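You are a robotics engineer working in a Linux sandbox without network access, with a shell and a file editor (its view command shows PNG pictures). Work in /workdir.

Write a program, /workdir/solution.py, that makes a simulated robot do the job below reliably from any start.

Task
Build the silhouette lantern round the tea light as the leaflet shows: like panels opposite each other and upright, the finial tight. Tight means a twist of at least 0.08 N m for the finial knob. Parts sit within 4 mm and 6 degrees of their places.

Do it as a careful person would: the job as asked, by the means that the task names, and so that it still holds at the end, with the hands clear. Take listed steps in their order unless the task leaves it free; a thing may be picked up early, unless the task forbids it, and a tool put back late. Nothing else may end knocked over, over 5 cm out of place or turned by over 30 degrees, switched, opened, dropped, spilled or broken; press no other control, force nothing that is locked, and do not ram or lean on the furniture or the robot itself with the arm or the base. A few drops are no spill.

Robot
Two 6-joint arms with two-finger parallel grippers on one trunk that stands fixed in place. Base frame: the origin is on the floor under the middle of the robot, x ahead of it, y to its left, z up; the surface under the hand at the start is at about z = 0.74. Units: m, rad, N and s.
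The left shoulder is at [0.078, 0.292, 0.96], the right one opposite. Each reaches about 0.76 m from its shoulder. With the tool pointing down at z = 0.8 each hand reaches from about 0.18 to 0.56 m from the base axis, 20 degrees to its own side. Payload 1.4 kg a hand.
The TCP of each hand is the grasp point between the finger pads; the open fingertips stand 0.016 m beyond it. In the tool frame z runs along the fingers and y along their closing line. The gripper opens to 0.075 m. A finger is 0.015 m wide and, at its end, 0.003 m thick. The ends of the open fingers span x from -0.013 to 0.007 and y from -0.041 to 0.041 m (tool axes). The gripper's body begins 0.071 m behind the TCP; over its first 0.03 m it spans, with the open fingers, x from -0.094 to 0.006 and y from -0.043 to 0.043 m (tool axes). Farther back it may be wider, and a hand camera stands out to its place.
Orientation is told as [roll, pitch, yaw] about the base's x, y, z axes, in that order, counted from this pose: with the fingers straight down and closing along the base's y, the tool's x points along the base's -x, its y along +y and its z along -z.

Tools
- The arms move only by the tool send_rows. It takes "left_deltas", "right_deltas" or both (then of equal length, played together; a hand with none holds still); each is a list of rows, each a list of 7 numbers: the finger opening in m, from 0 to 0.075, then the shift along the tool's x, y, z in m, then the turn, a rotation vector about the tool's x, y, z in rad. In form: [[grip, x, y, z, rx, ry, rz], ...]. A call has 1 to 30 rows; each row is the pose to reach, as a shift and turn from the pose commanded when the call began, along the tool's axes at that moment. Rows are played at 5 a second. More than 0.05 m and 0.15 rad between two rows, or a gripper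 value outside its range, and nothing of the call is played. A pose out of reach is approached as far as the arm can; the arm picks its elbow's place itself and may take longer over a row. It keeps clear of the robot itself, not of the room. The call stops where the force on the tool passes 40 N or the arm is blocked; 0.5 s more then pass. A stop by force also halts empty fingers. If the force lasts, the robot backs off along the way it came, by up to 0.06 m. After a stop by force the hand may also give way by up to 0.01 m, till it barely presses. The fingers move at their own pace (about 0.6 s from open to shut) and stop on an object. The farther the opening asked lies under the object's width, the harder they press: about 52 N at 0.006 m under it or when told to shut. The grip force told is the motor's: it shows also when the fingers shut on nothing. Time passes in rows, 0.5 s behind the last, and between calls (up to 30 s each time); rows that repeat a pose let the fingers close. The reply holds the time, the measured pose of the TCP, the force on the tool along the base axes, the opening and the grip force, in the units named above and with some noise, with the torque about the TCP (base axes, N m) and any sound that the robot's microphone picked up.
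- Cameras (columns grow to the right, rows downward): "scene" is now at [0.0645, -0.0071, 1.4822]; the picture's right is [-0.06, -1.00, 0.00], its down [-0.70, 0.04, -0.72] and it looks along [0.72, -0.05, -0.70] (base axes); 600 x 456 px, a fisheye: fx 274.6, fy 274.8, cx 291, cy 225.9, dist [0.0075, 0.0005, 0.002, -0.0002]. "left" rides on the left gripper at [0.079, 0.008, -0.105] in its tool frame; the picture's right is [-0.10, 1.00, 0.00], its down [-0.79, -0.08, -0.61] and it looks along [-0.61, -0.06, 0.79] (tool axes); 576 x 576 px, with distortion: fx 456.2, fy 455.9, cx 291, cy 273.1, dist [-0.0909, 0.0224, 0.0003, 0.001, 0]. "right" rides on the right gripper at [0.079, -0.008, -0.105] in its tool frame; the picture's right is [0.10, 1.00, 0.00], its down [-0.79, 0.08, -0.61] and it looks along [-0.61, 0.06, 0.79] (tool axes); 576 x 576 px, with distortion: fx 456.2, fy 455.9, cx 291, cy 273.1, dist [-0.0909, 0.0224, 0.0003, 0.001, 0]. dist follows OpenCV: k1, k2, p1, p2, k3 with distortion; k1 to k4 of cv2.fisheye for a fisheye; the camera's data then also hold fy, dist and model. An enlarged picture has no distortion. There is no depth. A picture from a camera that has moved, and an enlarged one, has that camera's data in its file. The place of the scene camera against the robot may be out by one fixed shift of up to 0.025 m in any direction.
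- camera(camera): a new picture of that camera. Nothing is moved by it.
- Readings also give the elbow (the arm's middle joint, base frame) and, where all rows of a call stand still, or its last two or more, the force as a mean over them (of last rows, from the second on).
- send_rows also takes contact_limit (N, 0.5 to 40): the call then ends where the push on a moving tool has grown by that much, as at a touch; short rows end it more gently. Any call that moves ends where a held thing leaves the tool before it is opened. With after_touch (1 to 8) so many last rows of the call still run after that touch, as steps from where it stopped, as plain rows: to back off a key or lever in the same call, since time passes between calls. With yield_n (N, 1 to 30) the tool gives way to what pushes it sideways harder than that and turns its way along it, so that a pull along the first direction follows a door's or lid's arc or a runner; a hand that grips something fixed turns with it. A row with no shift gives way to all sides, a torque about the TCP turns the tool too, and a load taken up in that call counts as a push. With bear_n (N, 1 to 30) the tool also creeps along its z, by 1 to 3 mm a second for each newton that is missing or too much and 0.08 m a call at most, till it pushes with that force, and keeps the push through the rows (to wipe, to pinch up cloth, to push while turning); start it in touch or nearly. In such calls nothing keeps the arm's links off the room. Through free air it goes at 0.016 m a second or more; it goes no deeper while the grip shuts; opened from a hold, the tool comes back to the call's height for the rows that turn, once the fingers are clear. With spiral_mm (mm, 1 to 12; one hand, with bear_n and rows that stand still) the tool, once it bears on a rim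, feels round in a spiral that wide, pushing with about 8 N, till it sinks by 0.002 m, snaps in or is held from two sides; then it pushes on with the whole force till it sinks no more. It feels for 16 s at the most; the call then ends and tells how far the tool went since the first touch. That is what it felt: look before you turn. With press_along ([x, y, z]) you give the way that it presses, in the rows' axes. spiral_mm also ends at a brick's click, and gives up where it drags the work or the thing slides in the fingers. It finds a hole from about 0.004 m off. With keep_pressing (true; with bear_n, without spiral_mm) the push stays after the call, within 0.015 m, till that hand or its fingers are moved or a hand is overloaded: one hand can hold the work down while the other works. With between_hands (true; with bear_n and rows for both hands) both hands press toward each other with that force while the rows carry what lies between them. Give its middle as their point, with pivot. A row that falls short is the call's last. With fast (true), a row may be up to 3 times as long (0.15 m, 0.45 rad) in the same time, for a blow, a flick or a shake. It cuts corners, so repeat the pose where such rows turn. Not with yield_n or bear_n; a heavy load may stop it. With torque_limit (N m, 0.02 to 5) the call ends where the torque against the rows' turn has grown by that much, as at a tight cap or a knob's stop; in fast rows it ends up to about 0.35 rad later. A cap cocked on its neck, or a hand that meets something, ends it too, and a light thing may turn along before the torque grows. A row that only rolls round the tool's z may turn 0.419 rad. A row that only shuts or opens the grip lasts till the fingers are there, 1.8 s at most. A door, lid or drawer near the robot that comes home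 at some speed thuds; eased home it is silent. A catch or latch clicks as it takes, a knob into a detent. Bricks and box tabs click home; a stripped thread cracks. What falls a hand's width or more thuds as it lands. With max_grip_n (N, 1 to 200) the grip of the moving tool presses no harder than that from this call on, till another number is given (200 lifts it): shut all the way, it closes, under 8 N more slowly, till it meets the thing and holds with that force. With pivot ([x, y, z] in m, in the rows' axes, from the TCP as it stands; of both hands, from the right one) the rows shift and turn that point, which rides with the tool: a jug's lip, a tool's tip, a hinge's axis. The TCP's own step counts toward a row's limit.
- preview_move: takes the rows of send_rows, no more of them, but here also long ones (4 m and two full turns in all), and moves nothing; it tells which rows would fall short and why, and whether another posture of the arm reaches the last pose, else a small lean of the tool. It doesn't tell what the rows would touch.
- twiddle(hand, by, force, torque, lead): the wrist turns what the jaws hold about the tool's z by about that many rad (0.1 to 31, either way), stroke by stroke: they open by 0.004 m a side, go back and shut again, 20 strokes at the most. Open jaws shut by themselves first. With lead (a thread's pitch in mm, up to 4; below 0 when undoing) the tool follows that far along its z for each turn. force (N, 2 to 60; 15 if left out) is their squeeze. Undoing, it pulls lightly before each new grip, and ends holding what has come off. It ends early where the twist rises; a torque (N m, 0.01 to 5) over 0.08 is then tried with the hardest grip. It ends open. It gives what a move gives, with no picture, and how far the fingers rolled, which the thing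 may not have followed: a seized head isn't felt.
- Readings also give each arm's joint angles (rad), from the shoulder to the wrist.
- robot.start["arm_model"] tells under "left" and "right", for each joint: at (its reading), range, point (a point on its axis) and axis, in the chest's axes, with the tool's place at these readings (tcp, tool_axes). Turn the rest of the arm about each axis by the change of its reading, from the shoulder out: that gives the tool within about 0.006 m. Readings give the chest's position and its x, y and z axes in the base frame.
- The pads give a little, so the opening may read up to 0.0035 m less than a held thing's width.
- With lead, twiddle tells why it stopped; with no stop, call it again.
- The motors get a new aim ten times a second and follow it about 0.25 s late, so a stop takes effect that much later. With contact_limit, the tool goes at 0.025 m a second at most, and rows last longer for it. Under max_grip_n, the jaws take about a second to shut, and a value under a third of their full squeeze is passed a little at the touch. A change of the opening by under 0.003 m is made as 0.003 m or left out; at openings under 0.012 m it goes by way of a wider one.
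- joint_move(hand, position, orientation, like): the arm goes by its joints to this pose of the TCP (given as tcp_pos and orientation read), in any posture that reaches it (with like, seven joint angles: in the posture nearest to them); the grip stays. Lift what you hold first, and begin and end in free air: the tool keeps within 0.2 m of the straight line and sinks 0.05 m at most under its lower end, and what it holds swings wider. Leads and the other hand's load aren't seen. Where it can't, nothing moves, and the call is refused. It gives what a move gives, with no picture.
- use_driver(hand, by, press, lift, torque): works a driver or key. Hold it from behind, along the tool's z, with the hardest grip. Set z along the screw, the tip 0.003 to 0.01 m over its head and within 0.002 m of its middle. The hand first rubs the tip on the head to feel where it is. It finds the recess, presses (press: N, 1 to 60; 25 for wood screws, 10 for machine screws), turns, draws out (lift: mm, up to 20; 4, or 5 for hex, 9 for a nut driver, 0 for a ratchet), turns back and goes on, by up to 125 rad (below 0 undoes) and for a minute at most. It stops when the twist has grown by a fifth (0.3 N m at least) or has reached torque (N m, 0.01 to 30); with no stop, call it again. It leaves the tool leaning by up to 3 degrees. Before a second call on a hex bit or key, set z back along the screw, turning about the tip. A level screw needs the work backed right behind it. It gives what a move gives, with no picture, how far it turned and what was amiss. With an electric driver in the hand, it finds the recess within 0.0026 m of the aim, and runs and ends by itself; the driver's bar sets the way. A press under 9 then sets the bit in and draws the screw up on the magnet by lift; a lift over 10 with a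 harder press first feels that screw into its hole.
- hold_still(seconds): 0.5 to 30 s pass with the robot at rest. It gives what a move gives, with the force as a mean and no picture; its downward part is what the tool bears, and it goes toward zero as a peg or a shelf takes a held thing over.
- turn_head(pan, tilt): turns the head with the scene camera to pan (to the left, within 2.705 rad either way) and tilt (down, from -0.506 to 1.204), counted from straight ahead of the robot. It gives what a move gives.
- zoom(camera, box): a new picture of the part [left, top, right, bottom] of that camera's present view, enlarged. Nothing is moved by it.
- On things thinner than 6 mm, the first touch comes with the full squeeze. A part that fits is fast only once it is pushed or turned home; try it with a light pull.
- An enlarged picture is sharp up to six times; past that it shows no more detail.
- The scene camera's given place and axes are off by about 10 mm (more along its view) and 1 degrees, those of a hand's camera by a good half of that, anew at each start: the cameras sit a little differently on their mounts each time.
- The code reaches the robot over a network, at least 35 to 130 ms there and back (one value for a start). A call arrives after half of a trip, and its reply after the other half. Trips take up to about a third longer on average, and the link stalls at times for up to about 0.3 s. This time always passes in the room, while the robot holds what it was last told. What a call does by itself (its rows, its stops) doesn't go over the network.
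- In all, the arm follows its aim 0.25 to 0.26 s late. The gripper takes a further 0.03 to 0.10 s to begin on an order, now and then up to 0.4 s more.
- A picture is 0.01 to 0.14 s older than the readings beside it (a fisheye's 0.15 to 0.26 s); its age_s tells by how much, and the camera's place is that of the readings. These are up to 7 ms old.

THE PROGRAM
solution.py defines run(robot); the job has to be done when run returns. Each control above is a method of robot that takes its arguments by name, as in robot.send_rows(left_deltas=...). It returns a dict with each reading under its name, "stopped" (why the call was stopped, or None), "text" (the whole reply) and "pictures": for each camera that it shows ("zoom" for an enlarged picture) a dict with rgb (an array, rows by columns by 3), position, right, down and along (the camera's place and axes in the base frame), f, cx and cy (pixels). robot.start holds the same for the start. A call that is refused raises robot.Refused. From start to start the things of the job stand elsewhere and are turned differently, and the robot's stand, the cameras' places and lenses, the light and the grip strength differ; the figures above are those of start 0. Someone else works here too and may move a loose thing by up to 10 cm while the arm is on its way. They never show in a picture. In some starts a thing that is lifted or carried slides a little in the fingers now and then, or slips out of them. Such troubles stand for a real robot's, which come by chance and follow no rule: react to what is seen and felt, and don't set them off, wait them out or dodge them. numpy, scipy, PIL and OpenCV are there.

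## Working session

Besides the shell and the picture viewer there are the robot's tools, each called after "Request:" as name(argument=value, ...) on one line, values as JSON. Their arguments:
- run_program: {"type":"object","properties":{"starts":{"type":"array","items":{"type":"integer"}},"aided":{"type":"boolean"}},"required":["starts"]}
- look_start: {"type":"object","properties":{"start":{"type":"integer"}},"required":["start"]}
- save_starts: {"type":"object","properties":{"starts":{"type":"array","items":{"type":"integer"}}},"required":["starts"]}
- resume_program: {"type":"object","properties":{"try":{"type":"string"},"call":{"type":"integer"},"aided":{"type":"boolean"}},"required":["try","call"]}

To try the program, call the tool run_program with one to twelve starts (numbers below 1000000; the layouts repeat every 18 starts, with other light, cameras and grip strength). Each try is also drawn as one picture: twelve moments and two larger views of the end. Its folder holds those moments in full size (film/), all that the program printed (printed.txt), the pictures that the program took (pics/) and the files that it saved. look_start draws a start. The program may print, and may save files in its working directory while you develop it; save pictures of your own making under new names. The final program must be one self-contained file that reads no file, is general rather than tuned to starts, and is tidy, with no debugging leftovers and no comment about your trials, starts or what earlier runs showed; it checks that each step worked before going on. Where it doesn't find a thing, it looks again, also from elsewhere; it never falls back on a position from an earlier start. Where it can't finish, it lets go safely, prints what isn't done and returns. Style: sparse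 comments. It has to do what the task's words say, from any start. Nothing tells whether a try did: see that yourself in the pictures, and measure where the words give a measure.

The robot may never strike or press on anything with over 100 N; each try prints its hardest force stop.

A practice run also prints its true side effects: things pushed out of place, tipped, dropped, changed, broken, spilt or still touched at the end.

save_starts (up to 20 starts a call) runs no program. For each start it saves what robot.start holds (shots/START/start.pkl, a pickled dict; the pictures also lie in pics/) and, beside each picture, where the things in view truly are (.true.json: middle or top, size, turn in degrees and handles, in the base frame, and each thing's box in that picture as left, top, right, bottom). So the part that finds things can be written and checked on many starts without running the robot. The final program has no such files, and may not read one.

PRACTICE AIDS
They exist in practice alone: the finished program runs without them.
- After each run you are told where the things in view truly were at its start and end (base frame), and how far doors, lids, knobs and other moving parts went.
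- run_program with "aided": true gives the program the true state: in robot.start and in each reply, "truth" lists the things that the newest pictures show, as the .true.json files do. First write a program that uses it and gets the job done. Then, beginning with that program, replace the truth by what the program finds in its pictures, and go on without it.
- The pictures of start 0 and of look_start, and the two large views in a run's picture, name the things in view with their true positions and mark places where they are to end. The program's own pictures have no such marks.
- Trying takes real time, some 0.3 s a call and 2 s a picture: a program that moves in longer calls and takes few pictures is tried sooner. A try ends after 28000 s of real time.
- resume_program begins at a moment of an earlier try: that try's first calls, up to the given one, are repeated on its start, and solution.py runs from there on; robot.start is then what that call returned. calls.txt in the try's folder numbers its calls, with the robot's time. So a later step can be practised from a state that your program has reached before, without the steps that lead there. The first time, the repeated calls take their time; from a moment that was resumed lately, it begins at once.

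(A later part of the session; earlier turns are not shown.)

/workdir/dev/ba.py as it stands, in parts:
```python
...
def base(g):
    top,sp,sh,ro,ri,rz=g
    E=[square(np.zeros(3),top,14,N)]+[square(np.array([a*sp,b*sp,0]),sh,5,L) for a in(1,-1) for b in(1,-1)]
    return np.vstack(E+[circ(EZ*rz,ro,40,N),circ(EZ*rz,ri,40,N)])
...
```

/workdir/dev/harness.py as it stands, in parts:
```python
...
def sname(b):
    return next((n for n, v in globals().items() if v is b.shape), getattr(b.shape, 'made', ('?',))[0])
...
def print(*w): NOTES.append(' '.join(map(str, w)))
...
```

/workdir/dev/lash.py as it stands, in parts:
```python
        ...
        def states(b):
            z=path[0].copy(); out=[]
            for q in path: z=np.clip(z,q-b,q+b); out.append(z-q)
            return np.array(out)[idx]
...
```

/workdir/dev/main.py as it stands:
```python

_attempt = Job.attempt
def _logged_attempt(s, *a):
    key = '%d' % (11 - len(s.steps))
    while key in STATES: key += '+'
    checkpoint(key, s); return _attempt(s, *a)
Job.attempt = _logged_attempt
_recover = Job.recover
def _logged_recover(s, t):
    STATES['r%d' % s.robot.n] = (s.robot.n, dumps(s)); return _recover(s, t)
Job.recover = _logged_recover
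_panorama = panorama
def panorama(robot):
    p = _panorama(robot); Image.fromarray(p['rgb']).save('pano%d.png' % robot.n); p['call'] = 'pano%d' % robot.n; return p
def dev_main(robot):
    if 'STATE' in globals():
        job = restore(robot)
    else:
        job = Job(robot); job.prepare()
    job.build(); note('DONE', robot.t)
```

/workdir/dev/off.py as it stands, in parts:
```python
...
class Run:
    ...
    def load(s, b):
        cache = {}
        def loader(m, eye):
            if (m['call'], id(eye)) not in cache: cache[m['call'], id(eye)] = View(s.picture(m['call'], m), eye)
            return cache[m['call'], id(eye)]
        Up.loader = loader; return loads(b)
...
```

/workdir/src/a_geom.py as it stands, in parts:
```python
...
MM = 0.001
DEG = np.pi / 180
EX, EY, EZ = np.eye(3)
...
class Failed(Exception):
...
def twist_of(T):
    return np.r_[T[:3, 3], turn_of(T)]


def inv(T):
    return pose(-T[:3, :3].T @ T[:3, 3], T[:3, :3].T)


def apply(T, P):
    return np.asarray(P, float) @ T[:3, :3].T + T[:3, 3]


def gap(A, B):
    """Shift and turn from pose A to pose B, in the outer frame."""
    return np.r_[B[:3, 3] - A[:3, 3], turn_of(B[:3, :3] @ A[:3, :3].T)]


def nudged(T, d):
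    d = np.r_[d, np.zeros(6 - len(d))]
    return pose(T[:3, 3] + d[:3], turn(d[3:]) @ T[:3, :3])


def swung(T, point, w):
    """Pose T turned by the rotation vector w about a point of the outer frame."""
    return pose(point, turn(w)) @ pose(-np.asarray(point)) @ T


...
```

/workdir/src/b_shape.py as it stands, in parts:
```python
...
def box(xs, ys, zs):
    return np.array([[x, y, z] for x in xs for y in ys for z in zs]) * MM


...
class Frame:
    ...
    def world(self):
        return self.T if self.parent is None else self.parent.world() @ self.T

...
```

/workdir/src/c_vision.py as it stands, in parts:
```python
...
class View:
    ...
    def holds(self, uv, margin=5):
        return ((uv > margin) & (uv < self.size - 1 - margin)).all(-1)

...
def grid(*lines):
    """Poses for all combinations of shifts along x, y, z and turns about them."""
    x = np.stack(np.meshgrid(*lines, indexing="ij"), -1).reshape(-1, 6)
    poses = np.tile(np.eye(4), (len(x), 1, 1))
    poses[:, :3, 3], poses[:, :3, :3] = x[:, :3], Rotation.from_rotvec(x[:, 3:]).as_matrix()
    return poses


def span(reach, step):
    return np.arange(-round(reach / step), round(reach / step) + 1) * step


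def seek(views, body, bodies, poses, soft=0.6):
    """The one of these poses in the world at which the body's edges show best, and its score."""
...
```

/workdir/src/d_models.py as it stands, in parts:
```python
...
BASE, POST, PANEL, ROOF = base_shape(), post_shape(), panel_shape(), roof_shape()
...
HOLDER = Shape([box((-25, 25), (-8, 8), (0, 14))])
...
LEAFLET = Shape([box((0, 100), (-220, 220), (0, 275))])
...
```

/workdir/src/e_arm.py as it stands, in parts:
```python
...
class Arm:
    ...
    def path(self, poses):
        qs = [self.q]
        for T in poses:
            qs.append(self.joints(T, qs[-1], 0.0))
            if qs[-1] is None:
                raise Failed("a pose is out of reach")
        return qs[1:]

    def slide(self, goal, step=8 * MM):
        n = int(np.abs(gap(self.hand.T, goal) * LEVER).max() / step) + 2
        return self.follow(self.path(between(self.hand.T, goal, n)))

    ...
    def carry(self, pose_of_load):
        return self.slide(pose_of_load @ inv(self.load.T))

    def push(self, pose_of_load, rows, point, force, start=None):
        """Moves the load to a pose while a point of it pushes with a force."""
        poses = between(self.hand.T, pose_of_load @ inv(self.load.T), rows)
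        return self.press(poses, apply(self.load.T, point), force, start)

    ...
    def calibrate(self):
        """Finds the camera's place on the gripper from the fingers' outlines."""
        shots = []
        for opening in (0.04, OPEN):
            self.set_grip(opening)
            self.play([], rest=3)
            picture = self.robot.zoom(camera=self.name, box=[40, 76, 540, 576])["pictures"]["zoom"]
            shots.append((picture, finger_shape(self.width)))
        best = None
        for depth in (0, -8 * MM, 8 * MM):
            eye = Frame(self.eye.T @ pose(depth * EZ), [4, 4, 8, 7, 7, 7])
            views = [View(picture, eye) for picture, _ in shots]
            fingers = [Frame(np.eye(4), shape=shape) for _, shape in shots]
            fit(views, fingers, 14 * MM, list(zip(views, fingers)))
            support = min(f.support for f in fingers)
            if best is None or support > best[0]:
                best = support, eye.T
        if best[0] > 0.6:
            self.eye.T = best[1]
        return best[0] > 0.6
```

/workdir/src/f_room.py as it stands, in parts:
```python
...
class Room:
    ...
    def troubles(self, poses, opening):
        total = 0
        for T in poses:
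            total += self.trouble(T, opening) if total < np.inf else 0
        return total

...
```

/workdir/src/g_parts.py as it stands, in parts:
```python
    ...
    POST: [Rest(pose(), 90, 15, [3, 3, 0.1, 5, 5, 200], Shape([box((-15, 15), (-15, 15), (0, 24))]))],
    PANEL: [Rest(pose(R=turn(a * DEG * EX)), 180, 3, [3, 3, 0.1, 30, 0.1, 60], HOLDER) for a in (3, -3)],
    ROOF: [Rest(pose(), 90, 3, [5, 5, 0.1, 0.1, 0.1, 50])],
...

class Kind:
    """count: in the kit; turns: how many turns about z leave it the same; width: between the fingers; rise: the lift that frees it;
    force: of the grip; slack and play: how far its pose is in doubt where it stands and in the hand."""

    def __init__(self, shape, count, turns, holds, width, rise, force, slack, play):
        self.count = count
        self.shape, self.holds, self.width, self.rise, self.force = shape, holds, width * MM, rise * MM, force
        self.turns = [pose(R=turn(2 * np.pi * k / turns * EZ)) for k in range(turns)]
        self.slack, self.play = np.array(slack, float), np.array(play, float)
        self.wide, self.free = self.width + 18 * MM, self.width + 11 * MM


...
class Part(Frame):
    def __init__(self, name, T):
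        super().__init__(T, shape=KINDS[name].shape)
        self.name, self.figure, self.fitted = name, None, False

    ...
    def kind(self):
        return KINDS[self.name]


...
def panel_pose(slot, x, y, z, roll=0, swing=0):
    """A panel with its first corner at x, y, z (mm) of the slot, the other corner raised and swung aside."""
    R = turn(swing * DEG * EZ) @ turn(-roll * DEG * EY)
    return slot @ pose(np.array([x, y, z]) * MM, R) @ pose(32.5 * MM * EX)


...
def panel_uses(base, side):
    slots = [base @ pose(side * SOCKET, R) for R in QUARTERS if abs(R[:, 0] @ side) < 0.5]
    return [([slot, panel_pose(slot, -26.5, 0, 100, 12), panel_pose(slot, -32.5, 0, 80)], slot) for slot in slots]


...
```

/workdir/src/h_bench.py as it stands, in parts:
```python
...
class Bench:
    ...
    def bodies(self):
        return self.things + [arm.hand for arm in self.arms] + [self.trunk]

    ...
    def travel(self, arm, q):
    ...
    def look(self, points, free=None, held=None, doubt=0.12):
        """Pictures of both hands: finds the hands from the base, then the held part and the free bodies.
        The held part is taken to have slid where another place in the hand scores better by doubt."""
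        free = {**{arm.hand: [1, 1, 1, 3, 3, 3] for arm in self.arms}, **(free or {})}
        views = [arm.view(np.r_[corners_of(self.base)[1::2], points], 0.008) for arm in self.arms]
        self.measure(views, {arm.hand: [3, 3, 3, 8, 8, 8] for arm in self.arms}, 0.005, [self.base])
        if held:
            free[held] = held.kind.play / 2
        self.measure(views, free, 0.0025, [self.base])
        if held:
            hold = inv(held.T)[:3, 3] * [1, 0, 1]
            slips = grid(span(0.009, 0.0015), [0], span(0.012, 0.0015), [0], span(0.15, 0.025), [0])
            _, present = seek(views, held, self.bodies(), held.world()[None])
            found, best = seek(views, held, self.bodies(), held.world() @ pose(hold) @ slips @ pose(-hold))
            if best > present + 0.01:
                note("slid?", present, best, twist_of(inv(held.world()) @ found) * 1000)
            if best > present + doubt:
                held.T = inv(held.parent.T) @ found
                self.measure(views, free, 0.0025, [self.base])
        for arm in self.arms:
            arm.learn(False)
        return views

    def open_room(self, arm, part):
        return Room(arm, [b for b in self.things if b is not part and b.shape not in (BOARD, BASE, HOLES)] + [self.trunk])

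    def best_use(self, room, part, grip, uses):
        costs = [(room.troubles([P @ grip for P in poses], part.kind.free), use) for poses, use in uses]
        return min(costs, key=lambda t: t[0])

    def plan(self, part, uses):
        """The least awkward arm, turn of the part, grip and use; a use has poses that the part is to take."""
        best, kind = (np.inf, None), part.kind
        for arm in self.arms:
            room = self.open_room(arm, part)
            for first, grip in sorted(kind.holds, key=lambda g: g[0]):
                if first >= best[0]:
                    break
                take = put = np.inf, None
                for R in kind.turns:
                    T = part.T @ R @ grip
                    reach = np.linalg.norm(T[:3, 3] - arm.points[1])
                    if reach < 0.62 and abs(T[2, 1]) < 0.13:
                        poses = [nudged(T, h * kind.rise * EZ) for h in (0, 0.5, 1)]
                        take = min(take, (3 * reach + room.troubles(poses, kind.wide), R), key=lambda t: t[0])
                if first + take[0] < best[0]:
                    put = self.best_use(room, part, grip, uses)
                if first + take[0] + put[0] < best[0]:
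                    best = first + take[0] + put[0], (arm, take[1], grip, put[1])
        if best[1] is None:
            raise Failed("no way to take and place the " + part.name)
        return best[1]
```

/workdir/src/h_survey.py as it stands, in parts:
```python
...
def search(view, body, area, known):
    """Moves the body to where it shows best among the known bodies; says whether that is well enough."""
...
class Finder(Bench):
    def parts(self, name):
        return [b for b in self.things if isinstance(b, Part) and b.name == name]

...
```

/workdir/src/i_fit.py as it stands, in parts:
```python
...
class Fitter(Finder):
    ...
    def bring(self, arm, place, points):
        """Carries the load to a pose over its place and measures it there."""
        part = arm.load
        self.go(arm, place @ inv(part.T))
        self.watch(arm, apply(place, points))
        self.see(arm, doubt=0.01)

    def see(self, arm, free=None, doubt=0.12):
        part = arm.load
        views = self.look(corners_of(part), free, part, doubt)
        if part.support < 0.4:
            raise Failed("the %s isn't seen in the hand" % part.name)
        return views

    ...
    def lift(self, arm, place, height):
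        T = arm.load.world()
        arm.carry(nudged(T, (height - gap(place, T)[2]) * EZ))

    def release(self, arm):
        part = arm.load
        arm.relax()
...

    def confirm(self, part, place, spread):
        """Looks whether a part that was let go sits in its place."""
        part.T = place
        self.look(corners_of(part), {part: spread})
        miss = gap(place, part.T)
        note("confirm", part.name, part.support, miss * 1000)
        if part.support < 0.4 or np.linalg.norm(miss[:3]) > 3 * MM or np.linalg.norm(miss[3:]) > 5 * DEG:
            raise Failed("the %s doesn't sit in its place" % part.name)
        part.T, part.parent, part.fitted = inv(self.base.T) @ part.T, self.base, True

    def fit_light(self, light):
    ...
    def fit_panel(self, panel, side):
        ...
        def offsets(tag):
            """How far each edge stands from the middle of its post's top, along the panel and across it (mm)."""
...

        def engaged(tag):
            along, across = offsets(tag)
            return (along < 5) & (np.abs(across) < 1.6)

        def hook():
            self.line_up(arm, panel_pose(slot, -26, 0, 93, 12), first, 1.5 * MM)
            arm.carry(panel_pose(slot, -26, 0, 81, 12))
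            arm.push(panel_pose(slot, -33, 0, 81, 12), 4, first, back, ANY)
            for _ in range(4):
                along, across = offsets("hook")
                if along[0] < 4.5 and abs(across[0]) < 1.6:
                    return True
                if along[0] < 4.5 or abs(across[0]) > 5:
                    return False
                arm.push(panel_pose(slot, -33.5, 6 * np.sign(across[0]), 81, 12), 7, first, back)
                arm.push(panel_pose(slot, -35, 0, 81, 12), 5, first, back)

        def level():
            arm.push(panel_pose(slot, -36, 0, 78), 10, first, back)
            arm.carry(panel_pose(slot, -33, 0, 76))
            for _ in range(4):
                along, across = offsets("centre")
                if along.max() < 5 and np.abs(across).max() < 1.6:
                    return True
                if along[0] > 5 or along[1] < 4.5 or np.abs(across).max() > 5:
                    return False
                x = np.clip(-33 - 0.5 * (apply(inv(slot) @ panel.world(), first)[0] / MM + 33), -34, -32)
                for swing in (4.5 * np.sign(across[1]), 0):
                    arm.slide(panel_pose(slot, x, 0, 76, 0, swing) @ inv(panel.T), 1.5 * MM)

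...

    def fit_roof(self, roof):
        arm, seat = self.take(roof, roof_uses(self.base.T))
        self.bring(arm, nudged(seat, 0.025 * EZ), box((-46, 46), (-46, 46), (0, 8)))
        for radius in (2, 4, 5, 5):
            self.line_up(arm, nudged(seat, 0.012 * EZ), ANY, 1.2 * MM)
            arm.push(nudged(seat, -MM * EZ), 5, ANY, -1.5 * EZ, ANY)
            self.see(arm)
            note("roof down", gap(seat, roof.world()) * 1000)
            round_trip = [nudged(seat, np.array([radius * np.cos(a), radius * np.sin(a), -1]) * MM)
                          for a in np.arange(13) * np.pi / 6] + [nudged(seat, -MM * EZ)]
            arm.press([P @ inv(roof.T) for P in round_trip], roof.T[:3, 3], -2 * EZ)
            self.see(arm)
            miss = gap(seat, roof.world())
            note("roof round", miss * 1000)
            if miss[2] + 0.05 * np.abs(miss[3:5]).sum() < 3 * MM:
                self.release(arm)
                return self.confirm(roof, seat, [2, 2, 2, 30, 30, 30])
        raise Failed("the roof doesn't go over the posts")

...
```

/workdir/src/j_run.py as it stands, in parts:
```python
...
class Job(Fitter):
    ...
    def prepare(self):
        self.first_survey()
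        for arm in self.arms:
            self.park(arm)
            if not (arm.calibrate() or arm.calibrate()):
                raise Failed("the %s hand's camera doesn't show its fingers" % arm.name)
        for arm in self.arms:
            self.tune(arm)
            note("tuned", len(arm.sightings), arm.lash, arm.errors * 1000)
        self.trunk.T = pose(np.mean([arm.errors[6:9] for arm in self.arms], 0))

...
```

View /tmp/a.png

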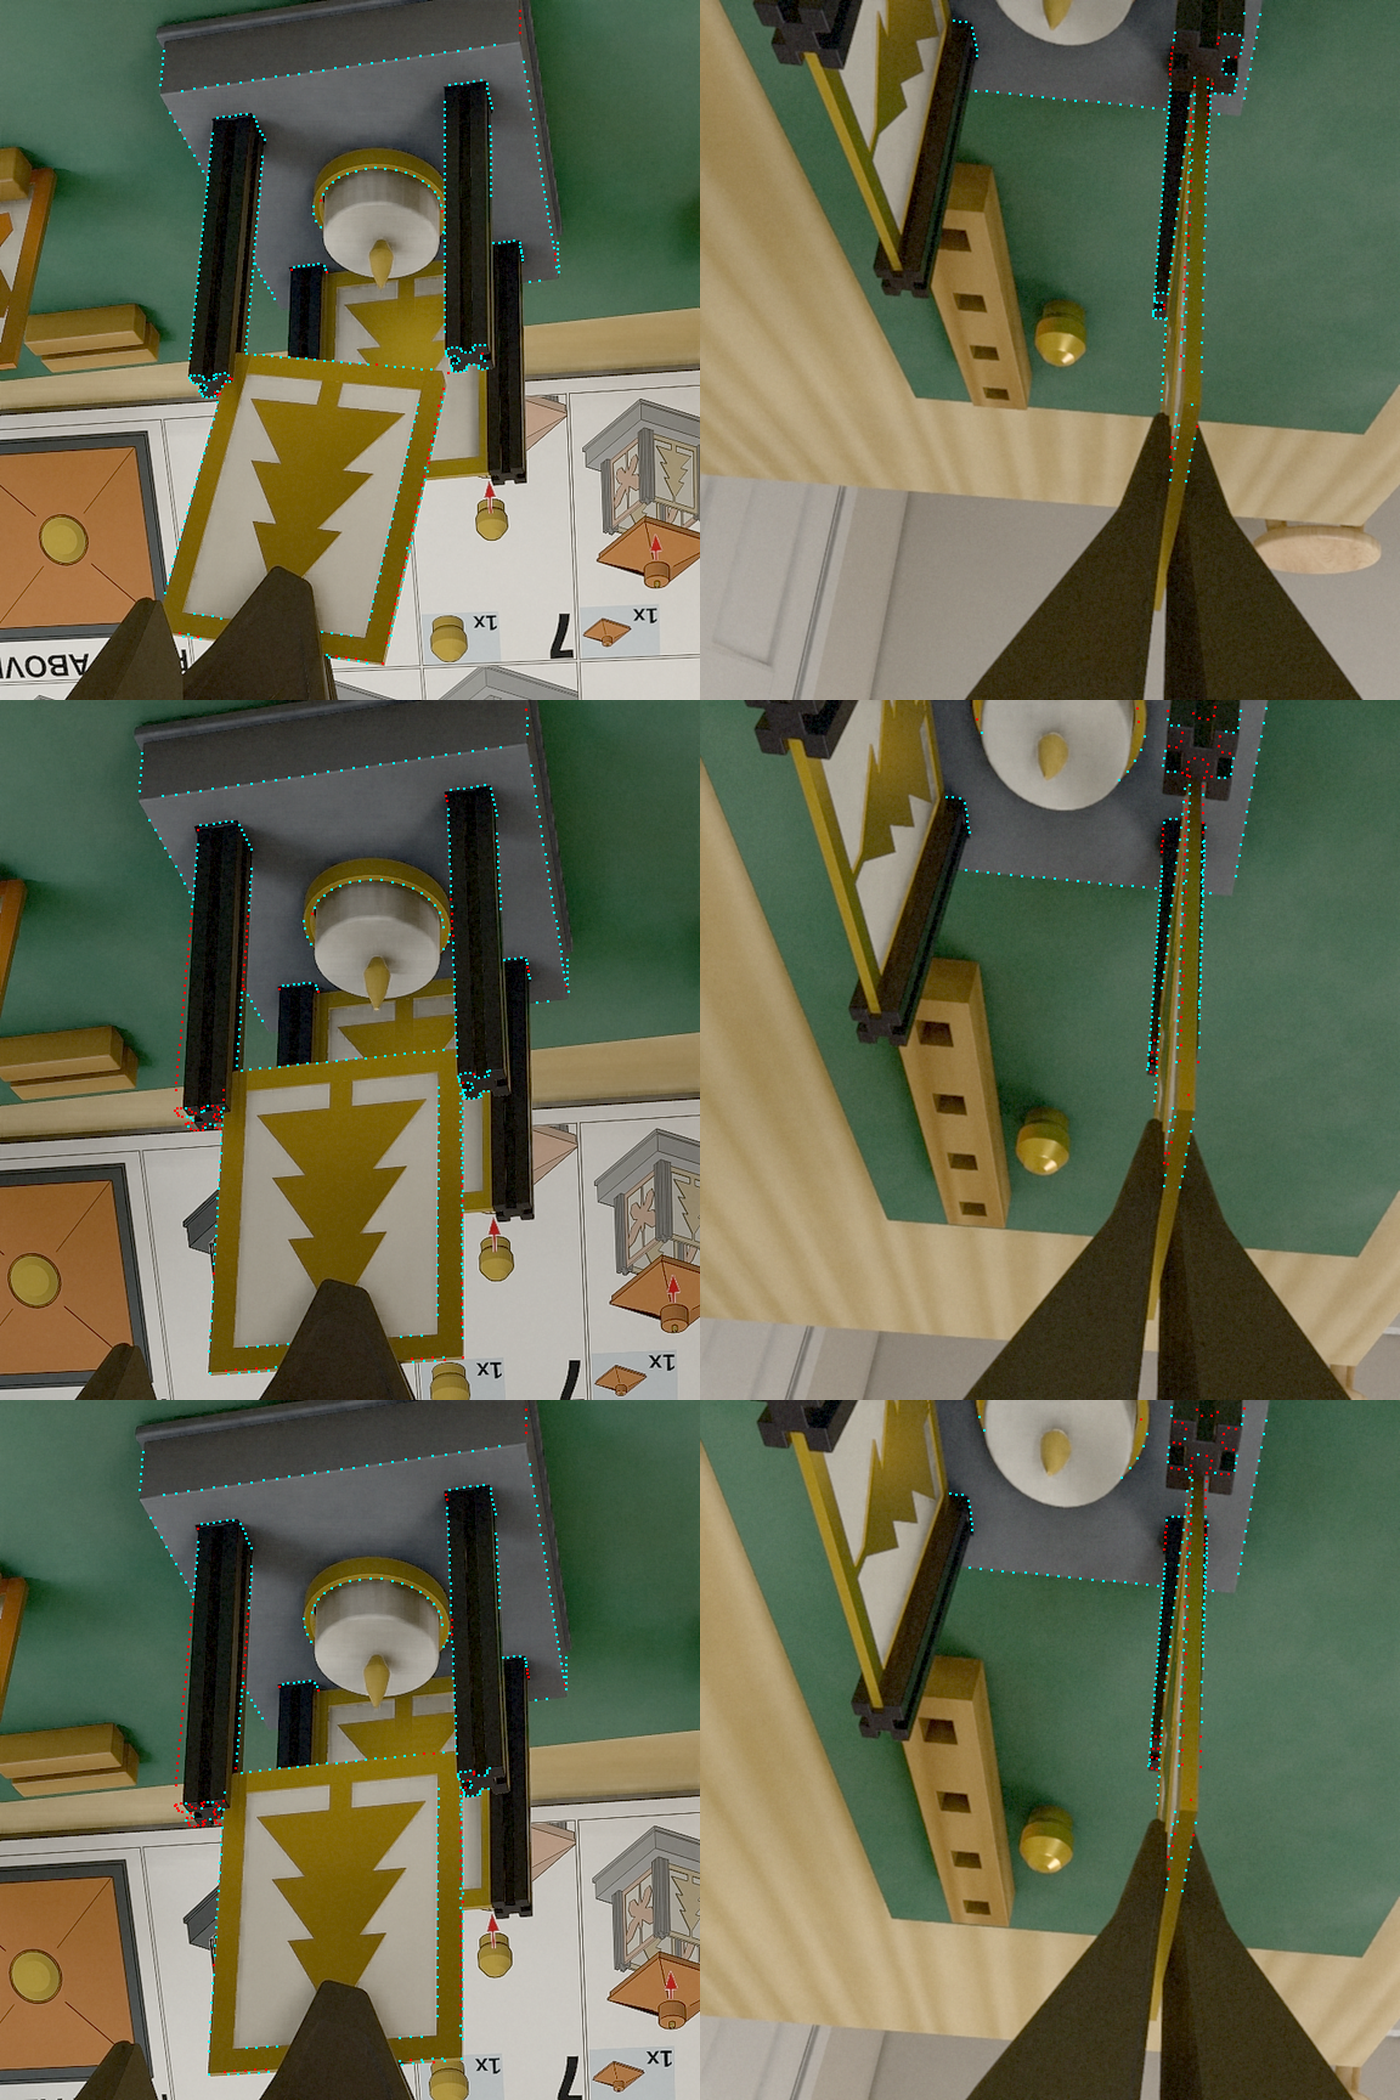

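```bash
cd /workdir && grep -E "checkpoint|TROUBLE" runs/018_start38/notes.txt | tail -8; cat > /tmp/t5.py <<'EOF'
import sys; sys.path.insert(0,'/workdir')
from dev.off import *
r=Run('018_start38'); job=r.load(r.states['7'][1])
for b in job.things: print(getattr(b,'name',sname(b)),getattr(b,'figure',''),twist_of(b.world())*1000) if b.shape in (PANEL,LEAFLET,ROOF) else 0
for part in [p for p in job.parts('panel') if not p.fitted]:
  for side in (EY,-EY):
    uses=panel_uses(job.base.T,side)
    for arm in job.arms:
        room=job.open_room(arm,part); out=[]
        for first,grip in part.kind.holds[::3]:
            tk=min(room.troubles([nudged(part.T@R@grip,h*part.kind.rise*EZ) for h in (0,.5,1)],part.kind.wide) for R in part.kind.turns)
            out.append('%.1f/%.1f'%(tk,job.best_use(room,part,grip,uses)[0]))
        print(part.T[:2,3],side,arm.name,*out)
EOF
python3 /tmp/t5.py
```

```text
## checkpoint 6++ call 588 t 872.7
## checkpoint 7 call 625 t 938.3
 625 f257 TROUBLE no way to take and place the panel
## checkpoint 7+ call 638 t 956.8
 638 f257 TROUBLE no way to take and place the panel
## checkpoint 7++ call 648 t 975.3
 648 f257 TROUBLE no way to take and place the panel
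    checkpoint(key, s); return _attempt(s, *a)
LEAFLET  [648.04 -44.61 740.     7.53 261.73 -57.21]
panel fir [ 513.98   33.56  775.54    0.49    1.31 1571.13]
panel fir [ 441.1    33.71  775.88   -1.11    1.31 1567.22]
roof None [ 381.38 -208.36  749.05   -0.01   -0.01 1151.74]
panel butterfly [ 475.68 -117.81  749.46 -127.07 -110.58 1561.43]
panel butterfly [ 565.15 -217.72  749.37 -102.71 -102.74 1567.64]
[ 0.48 -0.12] [0. 1. 0.] left inf/inf inf/1.4 inf/0.0 1.5/0.4 inf/2.0 inf/inf
[ 0.48 -0.12] [0. 1. 0.] right 0.0/inf 0.0/inf 0.0/inf 0.0/0.4 0.0/2.0 0.0/inf
[ 0.48 -0.12] [-0. -1. -0.] left inf/inf inf/inf inf/0.1 1.5/0.4 inf/1.9 inf/inf
[ 0.48 -0.12] [-0. -1. -0.] right 0.0/inf 0.0/inf 0.0/0.0 0.0/0.4 0.0/1.9 0.0/inf
[ 0.57 -0.22] [0. 1. 0.] left inf/inf inf/1.4 inf/0.0 inf/0.4 inf/2.0 inf/inf
[ 0.57 -0.22] [0. 1. 0.] right 0.0/inf 0.0/inf 0.0/inf 0.0/0.4 0.0/2.0 0.0/inf
[ 0.57 -0.22] [-0. -1. -0.] left inf/inf inf/inf inf/0.1 inf/0.4 inf/1.9 inf/inf
[ 0.57 -0.22] [-0. -1. -0.] right 0.0/inf 0.0/inf 0.0/0.0 0.0/0.4 0.0/1.9 0.0/inf
```

```bash
cd /workdir && python3 - <<'EOF'
s=open('src/h_bench.py').read()
s=s.replace("abs(T[2, 1]) < 0.13","abs(T[2, 1]) < 0.2")
s=s.replace('''        if held:
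            free[held] = held.kind.play / 2
''','''        for body in free:
            if body.shape in SWAYS and body.fitted:
                body.T = body.seat
                body.T = inv(self.base.T) @ seek(views, body, self.bodies(), body.world() @ SWAYS[body.shape])[0]
        if held:
            free[held] = held.kind.play / 2
''')
open('src/h_bench.py','w').write(s)
s=open('src/g_parts.py').read()
s=s.replace("for a in (3, -3)]","for a in (5, -5)]").replace("[3, 3, 0.1, 30, 0.1, 60], HOLDER)","[3, 3, 0.1, 40, 0.1, 60], HOLDER)")
s=s.replace('''class Kind:''','''# The play of the posts in their sockets, and of the roof on them.
SWAYS = {POST: grid([0], [0], [0], span(0.036, 0.004), span(0.036, 0.004), [0]),
         ROOF: grid(span(0.004, 0.001), span(0.004, 0.001), [0], [0], [0], span(0.075, 0.015))}


class Kind:''')
s=s.replace("self.name, self.figure, self.fitted = name, None, False","self.name, self.figure, self.fitted, self.seat = name, None, False, None")
open('src/g_parts.py','w').write(s)
s=open('src/i_fit.py').read()
s=s.replace('''        part.T, part.parent, part.fitted = inv(self.base.T) @ part.T, self.base, True
''','''        part.T, part.parent = inv(self.base.T) @ part.T, self.base
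        part.seat, part.fitted = inv(self.base.T) @ place, True
''')
a=s.index("        def engaged(tag):"); b=s.index("        def hook():")
s=s[:a]+s[b:]
a=s.index("        def level():"); b=s.index("    def fit_roof")
s=s[:a]+'''        def centred(z):
            """With one edge in its groove, wipes the other over its post's face till the post drops onto it."""
            for _ in range(5):
                along, across = offsets("centre")
                inside = (along < 5) & (np.abs(across) < 1.6)
                if inside.all():
                    return True
                free = inside.argmin()
                if not inside.any() or along[free] < 4.5 or abs(across[free]) > 6:
                    return False
                side = 1 if free else -1
                x = np.clip(-0.5 * side - 0.5 * (apply(inv(slot), panel.world()[:3, 3])[0] / MM + 0.5 * side), -1.5, 1.5)
                level = panel_pose(slot, x - 32.5, 0, z)
                for swing in (4.5 * DEG * side * np.sign(across[free]), 0):
                    arm.slide(swung(level, apply(level, side * first), swing * EZ) @ inv(panel.T), 1.5 * MM)

        def lower():
            arm.push(panel_pose(slot, -36, 0, 78), 10, first, back)
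            for x, z in ((-33, 76), (-32.5, 45)):
                arm.carry(panel_pose(slot, x, 0, z))
                if not centred(z):
                    return False
            arm.carry(panel_pose(slot, -32.5, 0, 0))
            self.see(arm, loose)
            return gap(slot, panel.world())[2] < 6 * MM

        for _ in range(6):
            self.bring(arm, panel_pose(slot, -26.5, 0, 102, 12), box((-32, 0, 32), (0,), (-20, 0, 30)))
            if hook() and lower():
                self.release(arm)
                return self.confirm(panel, slot, [1, 1, 2, 30, 10, 10])
            self.lift(arm, slot, 0.102)
        raise Failed("the panel doesn't go into its grooves")

'''+s[b:]
open('src/i_fit.py','w').write(s)
s=open('src/e_arm.py').read()
s=s.replace("support = min(f.support for f in fingers)","support = np.mean([f.support for f in fingers])")
open('src/e_arm.py','w').write(s)
s=open('src/j_run.py').read()
s=s.replace('''            if not (arm.calibrate() or arm.calibrate()):
                raise Failed("the %s hand's camera doesn't show its fingers" % arm.name)
''','''            if not arm.calibrate():
                self.travel(arm, arm.wide)
                if not arm.calibrate():
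                    raise Failed("the %s hand's camera doesn't show its fingers" % arm.name)
''')
open('src/j_run.py','w').write(s)
EOF
cat > dev/sum.py <<'EOF'
import sys,glob,re
for d in sorted(glob.glob('/workdir/runs/'+sys.argv[1]+'*')):
    L=open(d+'/notes.txt').read().split('\n'); cps=[l.split() for l in L if l.startswith('## checkpoint')]
    end=[l for l in L if l.startswith('calls')]; calls=[int(c[4]) for c in cps]+[int(end[0].split()[1])]
    print(d.split('/')[-1],'DONE' if any('DONE' in l for l in L) else 'NOT DONE',end[0],'|',' '.join('%s:%d'%(c[2],b-a) for c,a,b in zip(cps,calls,calls[1:])))
    for l in L:
        m=re.search(r'slid\? (\S+) (\S+)',l)
        if re.search(r'TROUBLE|\[call|Error|Failed|Dropped|tight|Refused',l) or m and float(m[2])>float(m[1])+.06 or 'base moved' in l and max(map(lambda x:abs(float(x)),l.split('[')[1][:-1].split()[:2]))>2: print('   ',l[:230])
EOF
./build.sh dev/main.py
```

```text
1957 solution.py
```

Request:
run_program(starts=[38,39,40,41])

```text
start 38: the program ran to its end; ended at 330 s after 194 calls; force stops 0; side effects: none; picture: runs/019_start38/film.png
truly, at the start (base frame, m): battery tea light middle [0.358, 0.041, 0.766], turned -167.0 degrees; corner post middle [0.527, 0.298, 0.803], turned -90.0 degrees; corner post middle [0.527, 0.253, 0.803], turned -90.0 degrees; corner post middle [0.527, 0.208, 0.803], turned -90.0 degrees; corner post middle [0.527, 0.163, 0.803], turned -90.0 degrees; fir tree panel middle [0.555, -0.12, 0.792], turned -90.0 degrees; butterfly panel middle [0.555, -0.22, 0.792], turned -90.0 degrees; fir tree panel middle [0.465, -0.22, 0.792], turned -90.0 degrees; butterfly panel middle [0.465, -0.12, 0.792], turned -90.0 degrees; lantern roof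 middle [0.376, -0.211, 0.776], turned 66.0 degrees; finial knob middle [0.487, 0.244, 0.764], turned -68.0 degrees; pendant box middle [0.472, -0.66, 0.749], turned -86.0 degrees
truly, at the end (base frame, m): battery tea light middle [0.471, 0.031, 0.792], turned -78.0 degrees; corner post middle [0.508, -0.006, 0.809], turned -89.0 degrees; corner post middle [0.508, 0.066, 0.809], turned -90.0 degrees; corner post middle [0.527, 0.208, 0.803], turned -90.0 degrees; corner post middle [0.527, 0.163, 0.803], turned -90.0 degrees; fir tree panel middle [0.554, -0.12, 0.792], turned -90.0 degrees; butterfly panel middle [0.554, -0.22, 0.792], turned -90.0 degrees; fir tree panel middle [0.464, -0.22, 0.792], turned -90.0 degrees; butterfly panel middle [0.464, -0.12, 0.792], turned -90.0 degrees; lantern roof middle [0.376, -0.211, 0.776], turned 66.0 degrees; lantern base middle [0.472, 0.03, 0.765], turned -90.0 degrees; green job board middle [0.442, 0.03, 0.756], turned -90.0 degrees; lantern leaflet middle [0.732, -0.049, 0.873], turned -93.0 degrees
base.T
                   ~~~~~~~~~~~~~^^
  File "solution.py", line 1364, in overview
    self.travel(arm, arm.wide)
    ~~~~~~~~~~~^^^^^^^^^^^^^^^
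  File "solution.py", line 1012, in travel
    raise Failed("no clear way for the %s arm" % arm.name)
<run_path>.Failed: no clear way for the left arm

start 39: the program ran to its end; ended at 792 s after 528 calls; force stops 0; side effects: lantern finial is still touched; picture: runs/019_start39/film.png
truly, at the start (base frame, m): battery tea light middle [0.337, 0.4, 0.766], turned -70.0 degrees; corner post middle [0.427, 0.348, 0.803], turned -90.0 degrees; corner post middle [0.427, 0.303, 0.803], turned -90.0 degrees; corner post middle [0.427, 0.258, 0.803], turned -90.0 degrees; corner post middle [0.427, 0.213, 0.803], turned -90.0 degrees; fir tree panel middle [0.455, -0.07, 0.792], turned -90.0 degrees; butterfly panel middle [0.455, -0.17, 0.792], turned -90.0 degrees; fir tree panel middle [0.365, -0.17, 0.792], turned -90.0 degrees; butterfly panel middle [0.365, -0.07, 0.792], turned -90.0 degrees; lantern roof middle [0.28, -0.055, 0.776], turned -179.0 degrees; finial knob middle [0.263, 0.059, 0.764], turned -65.0 degrees; pendant box middle [0.372, -0.61, 0.749], turned -86.0 degrees; lantern base middle [0.372, 0.08, 0.765], turned -90.0 degrees; green job board middle [0.342, 0.08, 0.756], turned -90.0 degrees; wax tin middle [0.462, -0.61, 0.748], turned -90.0 degrees; lantern leaflet middle [0.638, 0.052, 0.873], turned -99.0 degrees
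truly, at the end (base frame, m): battery tea light middle [0.371, 0.081, 0.792], turned -99.0 degrees; corner post middle [0.408, 0.044, 0.809], turned -90.0 degrees; corner post middle [0.408, 0.116, 0.809], turned -90.0 degrees; corner post middle [0.336, 0.044, 0.809], turned -90.0 degrees; corner post middle [0.336, 0.116, 0.809], turned -90.0 degrees; fir tree panel middle [0.408, 0.08, 0.818], turned -90.0 degrees; fir tree panel middle [0.336, 0.081, 0.818], turned -90.0 degrees; butterfly panel middle [0.371, 0.044, 0.818], turned 180.0 degrees; lantern roof middle [0.372, 0.08, 0.884], turned -92.0 degrees; finial knob middle [0.372, 0.08, 0.925], turned -173.0 degrees; lantern base middle [0.372, 0.08, 0.765], turned -90.0 degrees; green job board middle [0.342, 0.08, 0.756], turned -90.0 degrees; lantern leaflet middle [0.638, 0.052, 0.873], turned -99.0 degrees
 figure), key=order), *place)
    ~~~~~~~~~~~~~~~~~~~~~^^^^^^^^^^^^^^^^^^^^^^^^^^^^^^^^^^^^^^^^^^^^^^^^^^
  File "solution.py", line 1727, in fit_finial
    idle += twists[-1:] * (depth < 5.5)
            ~~~~~~~~~~~~^~~~~~~~~~~~~~~
TypeError: can't multiply sequence by non-int of type 'numpy.bool'

start 40: the program ran to its end; ended at 764 s after 476 calls; force stops 0; side effects: lantern finial is still touched; picture: runs/019_start40/film.png
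truly, at the start (base frame, m): battery tea light middle [0.338, 0.155, 0.766], turned -35.0 degrees; corner post middle [0.427, 0.198, 0.803], turned -90.0 degrees; corner post middle [0.427, 0.153, 0.803], turned -90.0 degrees; corner post middle [0.427, 0.108, 0.803], turned -90.0 degrees; corner post middle [0.427, 0.063, 0.803], turned -90.0 degrees; fir tree panel middle [0.455, -0.22, 0.792], turned -90.0 degrees; butterfly panel middle [0.455, -0.32, 0.792], turned -90.0 degrees; fir tree panel middle [0.365, -0.32, 0.792], turned -90.0 degrees; butterfly panel middle [0.365, -0.22, 0.792], turned -90.0 degrees; lantern roof middle [0.267, -0.26, 0.776], turned -90.0 degrees; finial knob middle [0.284, 0.192, 0.764], turned -103.0 degrees; pendant box middle [0.372, -0.76, 0.749], turned -86.0 degrees
truly, at the end (base frame, m): battery tea light middle [0.372, -0.069, 0.792], turned 52.0 degrees; corner post middle [0.408, -0.106, 0.809], turned -90.0 degrees; corner post middle [0.408, -0.034, 0.809], turned -90.0 degrees; corner post middle [0.335, -0.106, 0.809], turned -90.0 degrees; corner post middle [0.336, -0.034, 0.809], turned -90.0 degrees; fir tree panel middle [0.335, -0.07, 0.818], turned 89.0 degrees; butterfly panel middle [0.372, -0.106, 0.818], turned 180.0 degrees; lantern roof middle [0.371, -0.071, 0.884], turned -1.0 degrees; finial knob middle [0.371, -0.071, 0.925], turned 70.0 degrees; lantern base middle [0.372, -0.07, 0.765], turned -90.0 degrees; green job board middle [0.342, -0.07, 0.756], turned -90.0 degrees; lantern leaflet middle [0.644, -0.128, 0.873], turned -87.0 degrees
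 figure), key=order), *place)
    ~~~~~~~~~~~~~~~~~~~~~^^^^^^^^^^^^^^^^^^^^^^^^^^^^^^^^^^^^^^^^^^^^^^^^^^
  File "solution.py", line 1727, in fit_finial
    idle += twists[-1:] * (depth < 5.5)
            ~~~~~~~~~~~~^~~~~~~~~~~~~~~
TypeError: can't multiply sequence by non-int of type 'numpy.bool'

start 41: the program ran to its end; ended at 917 s after 476 calls; force stops 0; side effects: none; picture: runs/019_start41/film.png
truly, at the start (base frame, m): battery tea light middle [0.37, 0.314, 0.766], turned 94.0 degrees; corner post middle [0.427, 0.348, 0.803], turned -90.0 degrees; corner post middle [0.427, 0.303, 0.803], turned -90.0 degrees; corner post middle [0.427, 0.258, 0.803], turned -90.0 degrees; corner post middle [0.427, 0.213, 0.803], turned -90.0 degrees; fir tree panel middle [0.455, -0.07, 0.792], turned -90.0 degrees; butterfly panel middle [0.455, -0.17, 0.792], turned -90.0 degrees; fir tree panel middle [0.365, -0.17, 0.792], turned -90.0 degrees; butterfly panel middle [0.365, -0.07, 0.792], turned -90.0 degrees; lantern roof middle [0.276, -0.182, 0.776], turned -73.0 degrees; finial knob middle [0.248, 0.173, 0.764], turned -66.0 degrees; lantern base middle [0.372, 0.08, 0.765], turned -90.0 degrees; green job board middle [0.342, 0.08, 0.756], turned -90.0 degrees; lantern leaflet middle [0.637, 0.132, 0.873], turned -98.0 degrees
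truly, at the end (base frame, m): battery tea light middle [0.372, 0.08, 0.792], turned 4.0 degrees; corner post middle [0.408, 0.044, 0.809], turned -180.0 degrees; corner post middle [0.408, 0.116, 0.809], turned -90.0 degrees; corner post middle [0.336, 0.044, 0.809], turned -90.0 degrees; corner post middle [0.336, 0.116, 0.809], turned -90.0 degrees; fir tree panel middle [0.408, 0.08, 0.818], turned -90.0 degrees; butterfly panel middle [0.453, -0.17, 0.792], turned -90.0 degrees; fir tree panel middle [0.336, 0.08, 0.818], turned -90.0 degrees; butterfly panel middle [0.363, -0.07, 0.792], turned -90.0 degrees; lantern roof middle [0.276, -0.182, 0.776], turned -73.0 degrees; finial knob middle [0.248, 0.173, 0.764], turned -66.0 degrees; pendant box middle [0.372, -0.61, 0.749], turned -86.0 degrees; lantern base middle [0.372, 0.08, 0.765], turned -90.0 degrees; green job board middle [0.342, 0.08, 0.756], turned -90.0 degrees; wax tin middle [0.462, -0.61, 0.748], turned -90.0 degrees
on.py", line 1782, in attempt
    getattr(self, method)(min(self.loose(name, figure), key=order), *place)
                              ~~~~~~~~~~^^^^^^^^^^^^^^
  File "solution.py", line 1442, in loose
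    raise Failed("the %s isn't to be seen" % name)
<run_path>.Failed: the panel isn't to be seen
```

```bash
cd /workdir && python3 dev/sum.py 019
```

```text
019_start38 DONE calls 194 cpu 87 fits 75 | 0:46 1:53 2:33
     194 f75 TROUBLE a pose is out of reach
        raise Failed("a pose is out of reach")
    <run_path>.Failed: a pose is out of reach
        raise Failed("no clear way for the %s arm" % arm.name)
    <run_path>.Failed: no clear way for the left arm
019_start39 DONE calls 528 cpu 145 fits 220 | 0:30 1:32 2:30 3:37 4:31 5:45 6:97 7:41 8:42 9:34 10:46
     379 f156 slid? 0.7 0.77 [ 0.  0. -6.  0.  0.  0.]
     419 f174 slid? 0.57 0.72 [ -0.    0.  -10.5   0.    0.    0. ]
    TypeError: can't multiply sequence by non-int of type 'numpy.bool'
019_start40 DONE calls 476 cpu 135 fits 196 | 0:26 1:32 2:31 3:28 4:45 5:43 6:46 7:57 8:37 9:28 10:40
     382 f154 slid? 0.5 0.69 [-7.5 -0.  -0.   0.   0.   0. ]
    TypeError: can't multiply sequence by non-int of type 'numpy.bool'
019_start41 DONE calls 476 cpu 354 fits 229 | 0:62 0+:45 0++:21 1:32 2:32 3:31 4:29 5:47 6:65 6+:31 6++:19
     111 f48 TROUBLE the tea light doesn't go into the ring
     157 f67 TROUBLE the tea light doesn't go into the ring
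     176 f70 slid? 0.42 0.61 [ 0.  0. -3.  0.  0.  0.]
     414 f167 TROUBLE the panel doesn't sit in its place
     446 f197 TROUBLE the panel isn't to be seen
     476 f229 TROUBLE the panel isn't to be seen
        raise Failed("the %s isn't to be seen" % name)
    <run_path>.Failed: the panel isn't to be seen
```

```bash
cd /workdir && sed -i "s/any('DONE' in l for l in L)/any(re.search(r'f\\\\d+ DONE',l) for l in L)/" dev/sum.py && grep -v found runs/019_start38/notes.txt | sed -n '/checkpoint 2/,/TROUBLE/p' | cut -c1-150; grep -A14 Traceback runs/019_start38/notes.txt | grep File | head -7;  grep -v found runs/019_start41/notes.txt | sed -n '2,/checkpoint 1/p' | cut -c1-110 | grep -v "line up"; sed -n '/checkpoint 6 /,/checkpoint 6+ /p' runs/019_start41/notes.txt | cut -c1-130
```

```text
## checkpoint 2 call 161 t 284.9
 164 f64 spot post 0.93 [-2.2  0.9  0.5  8.5 -1.   0.5]
 168 f64 take left 10.0 [-1.6 -0.1 -1.7 -0.1  5.5  1.4] 0.0115
 172 f65 watch 38 0.48 0.92
 178 f69 line up [-0.6  2.6 -3.2] [ 4.5 10.1  1.5] 0.83
 182 f71 line up [-0.3  0.8 -1.4] [ 1.8  2.7 -0.9] 0.83
 188 f73 slid? 0.75 0.77 [-0.9  0.  -1.5 -0.  25.   0. ]
 188 f73 corner [-0.8 -0.3 -3.4] [ 175.  -202.5   -0.5] 0.72
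 192 f75 slid? 0.73 0.75 [-0.9  0.  -1.5 -0.  25.   0. ]
 192 f75 down [ -0.6   0.3 -18.6] [-0.9 -1.8  1.4] 0.76
 194 f75 TROUBLE a pose is out of reach
  File "solution.py", line 1796, in build
  File "solution.py", line 1943, in _logged_attempt
  File "solution.py", line 1782, in attempt
  File "solution.py", line 1574, in fit_post
  File "solution.py", line 1523, in release
  File "solution.py", line 1894, in run
  File "solution.py", line 1957, in dev_main
  44 f15 tuned 6 0.0033 [ -5.4   4.5  -7.6 -20.8 -14.6 -43.4   4.7  -9.2   1.1   2.    0.4  -1.1   1.5   4.3  
  62 f24 tuned 6 0.0034 [-13.6  15.9   5.9  29.1   5.6 -15.8  17.   -7.1   1.    2.2  -0.5  -3.   -1.1   3.8  
## checkpoint 0 call 62 t 151.2
  66 f25 spot tea light 0.63 [ 1.5  1.5 -0.8  8.7 -1.1 -0. ]
  69 f25 take left -20.0 [ 0.3 -0.1  0.7  0.8  5.7 -0.6] 0.0359
  73 f26 watch 58 0.54 0.96
  81 f32 light down [ 0.8  0.3  2.8 -2.  -3.2 -1.9]
  97 f40 light down [ 0.8 -0.4  2.7  0.5 -3.9 -0.7]
 105 f44 light down [  2.6  -0.5   5.9   2.  -14.   -0.6]
 111 f48 light down [  3.4  -0.9   6.   -6.1 -12.   -0.5]
 111 f48 TROUBLE the tea light doesn't go into the ring
 124 f48 base moved 0.87 [-0.02 -0.01 -0.   -0.    0.   -0.24]
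## checkpoint 0+ call 124 t 231.1
 128 f49 watch 62 0.54 0.97
 137 f55 light down [ 0.7 -0.1  3.  -7.  10.4  0.8]
 143 f59 light down [0.8 0.1 3.  0.9 1.1 4.6]
 151 f63 light down [ 0.7 -0.5  2.6  3.5 -7.1 -0.8]
 157 f67 light down [ 0.7 -0.6  2.8 -1.9 -1.8 -0.2]
 157 f67 TROUBLE the tea light doesn't go into the ring
 169 f67 base moved 0.88 [0.03 0.04 0.   0.   0.   0.33]
## checkpoint 0++ call 169 t 315.7
 174 f68 watch 63 0.51 0.92
 176 f70 slid? 0.42 0.61 [ 0.  0. -3.  0.  0.  0.]
 185 f75 light down [ 0.3 -0.6 -0.3  2.1  3.1 -2.5]
 190 f77 confirm tea light 0.49 [ 0.3 -0.4 -0.3  5.1 12.  -0. ]
## checkpoint 1 call 190 t 376.7
## checkpoint 6 call 361 t 609.1
 364 f144 spot panel 0.93 [  1.2   1.3  -0.2 -60.8  -0.5   5. ]
 368 f144 take right 10.0 [ 0.  -1.3  1.3 -1.2  0.3 -0.9] 0.0013
 373 f145 watch 37 0.86 0.94
 380 f149 line up [ 0.6 -1.  -3. ] [-6.8 -4.2 -2.7] 0.86
 383 f151 line up [-0.4  -0.03  0.39] [-3.  -1.4 -1.4] 0.91
 387 f153 hook [-34.8   0.1  80.5] tops [-35.3  -0.2] [38.3  0. ] [0.88 0.88 0.87]
 391 f155 centre [-34.3  -0.8  78.4] tops [-36.2   0.5] [38.1  0.7] [0.86 0.87 0.9 ]
 395 f157 centre [-29.8  -1.5  76.1] tops [-39.3   1.3] [35.5  0.3] [0.9  0.83 0.89]
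 399 f159 centre [-32.1   0.7  79.6] tops [-39.1  -1.2] [35.2 -0.6] [0.9  0.82 0.86]
 403 f161 centre [-32.1   0.5  76.2] tops [-37.1  -0.4] [35.2 -0.6] [0.9  0.85 0.87]
 406 f163 centre [-32.6   0.4  41.7] tops [-36.8  -0.4] [34.6 -0.8] [0.89 0.85 0.91]
 414 f167 confirm panel 0.88 [ 0.7  5.2  0.  -0.8 -0.3 -2.1]
 414 f167 TROUBLE the panel doesn't sit in its place
 426 f167 base moved 0.62 [-0.2 -0.2 -0.   0.   0.   1.8]
 426 f167 found roof None 0.72 0.0 [ -96.  -263.3  -26.    -0.    -0.   304.6]
 426 f167 found panel butterfly 0.83 0.009 [  -3.5 -150.9  -25.9 -103.8  -95.1 1566.8]
 426 f167 found panel butterfly 0.81 -0.0053 [  87.4 -250.8  -25.9 -102.2 -102.  1571.6]
 426 f167 found finial None 0.71 0.0 [-124.5   93.1  -26.1   -0.     0.     0.1]
## checkpoint 6+ call 426 t 697.9
```

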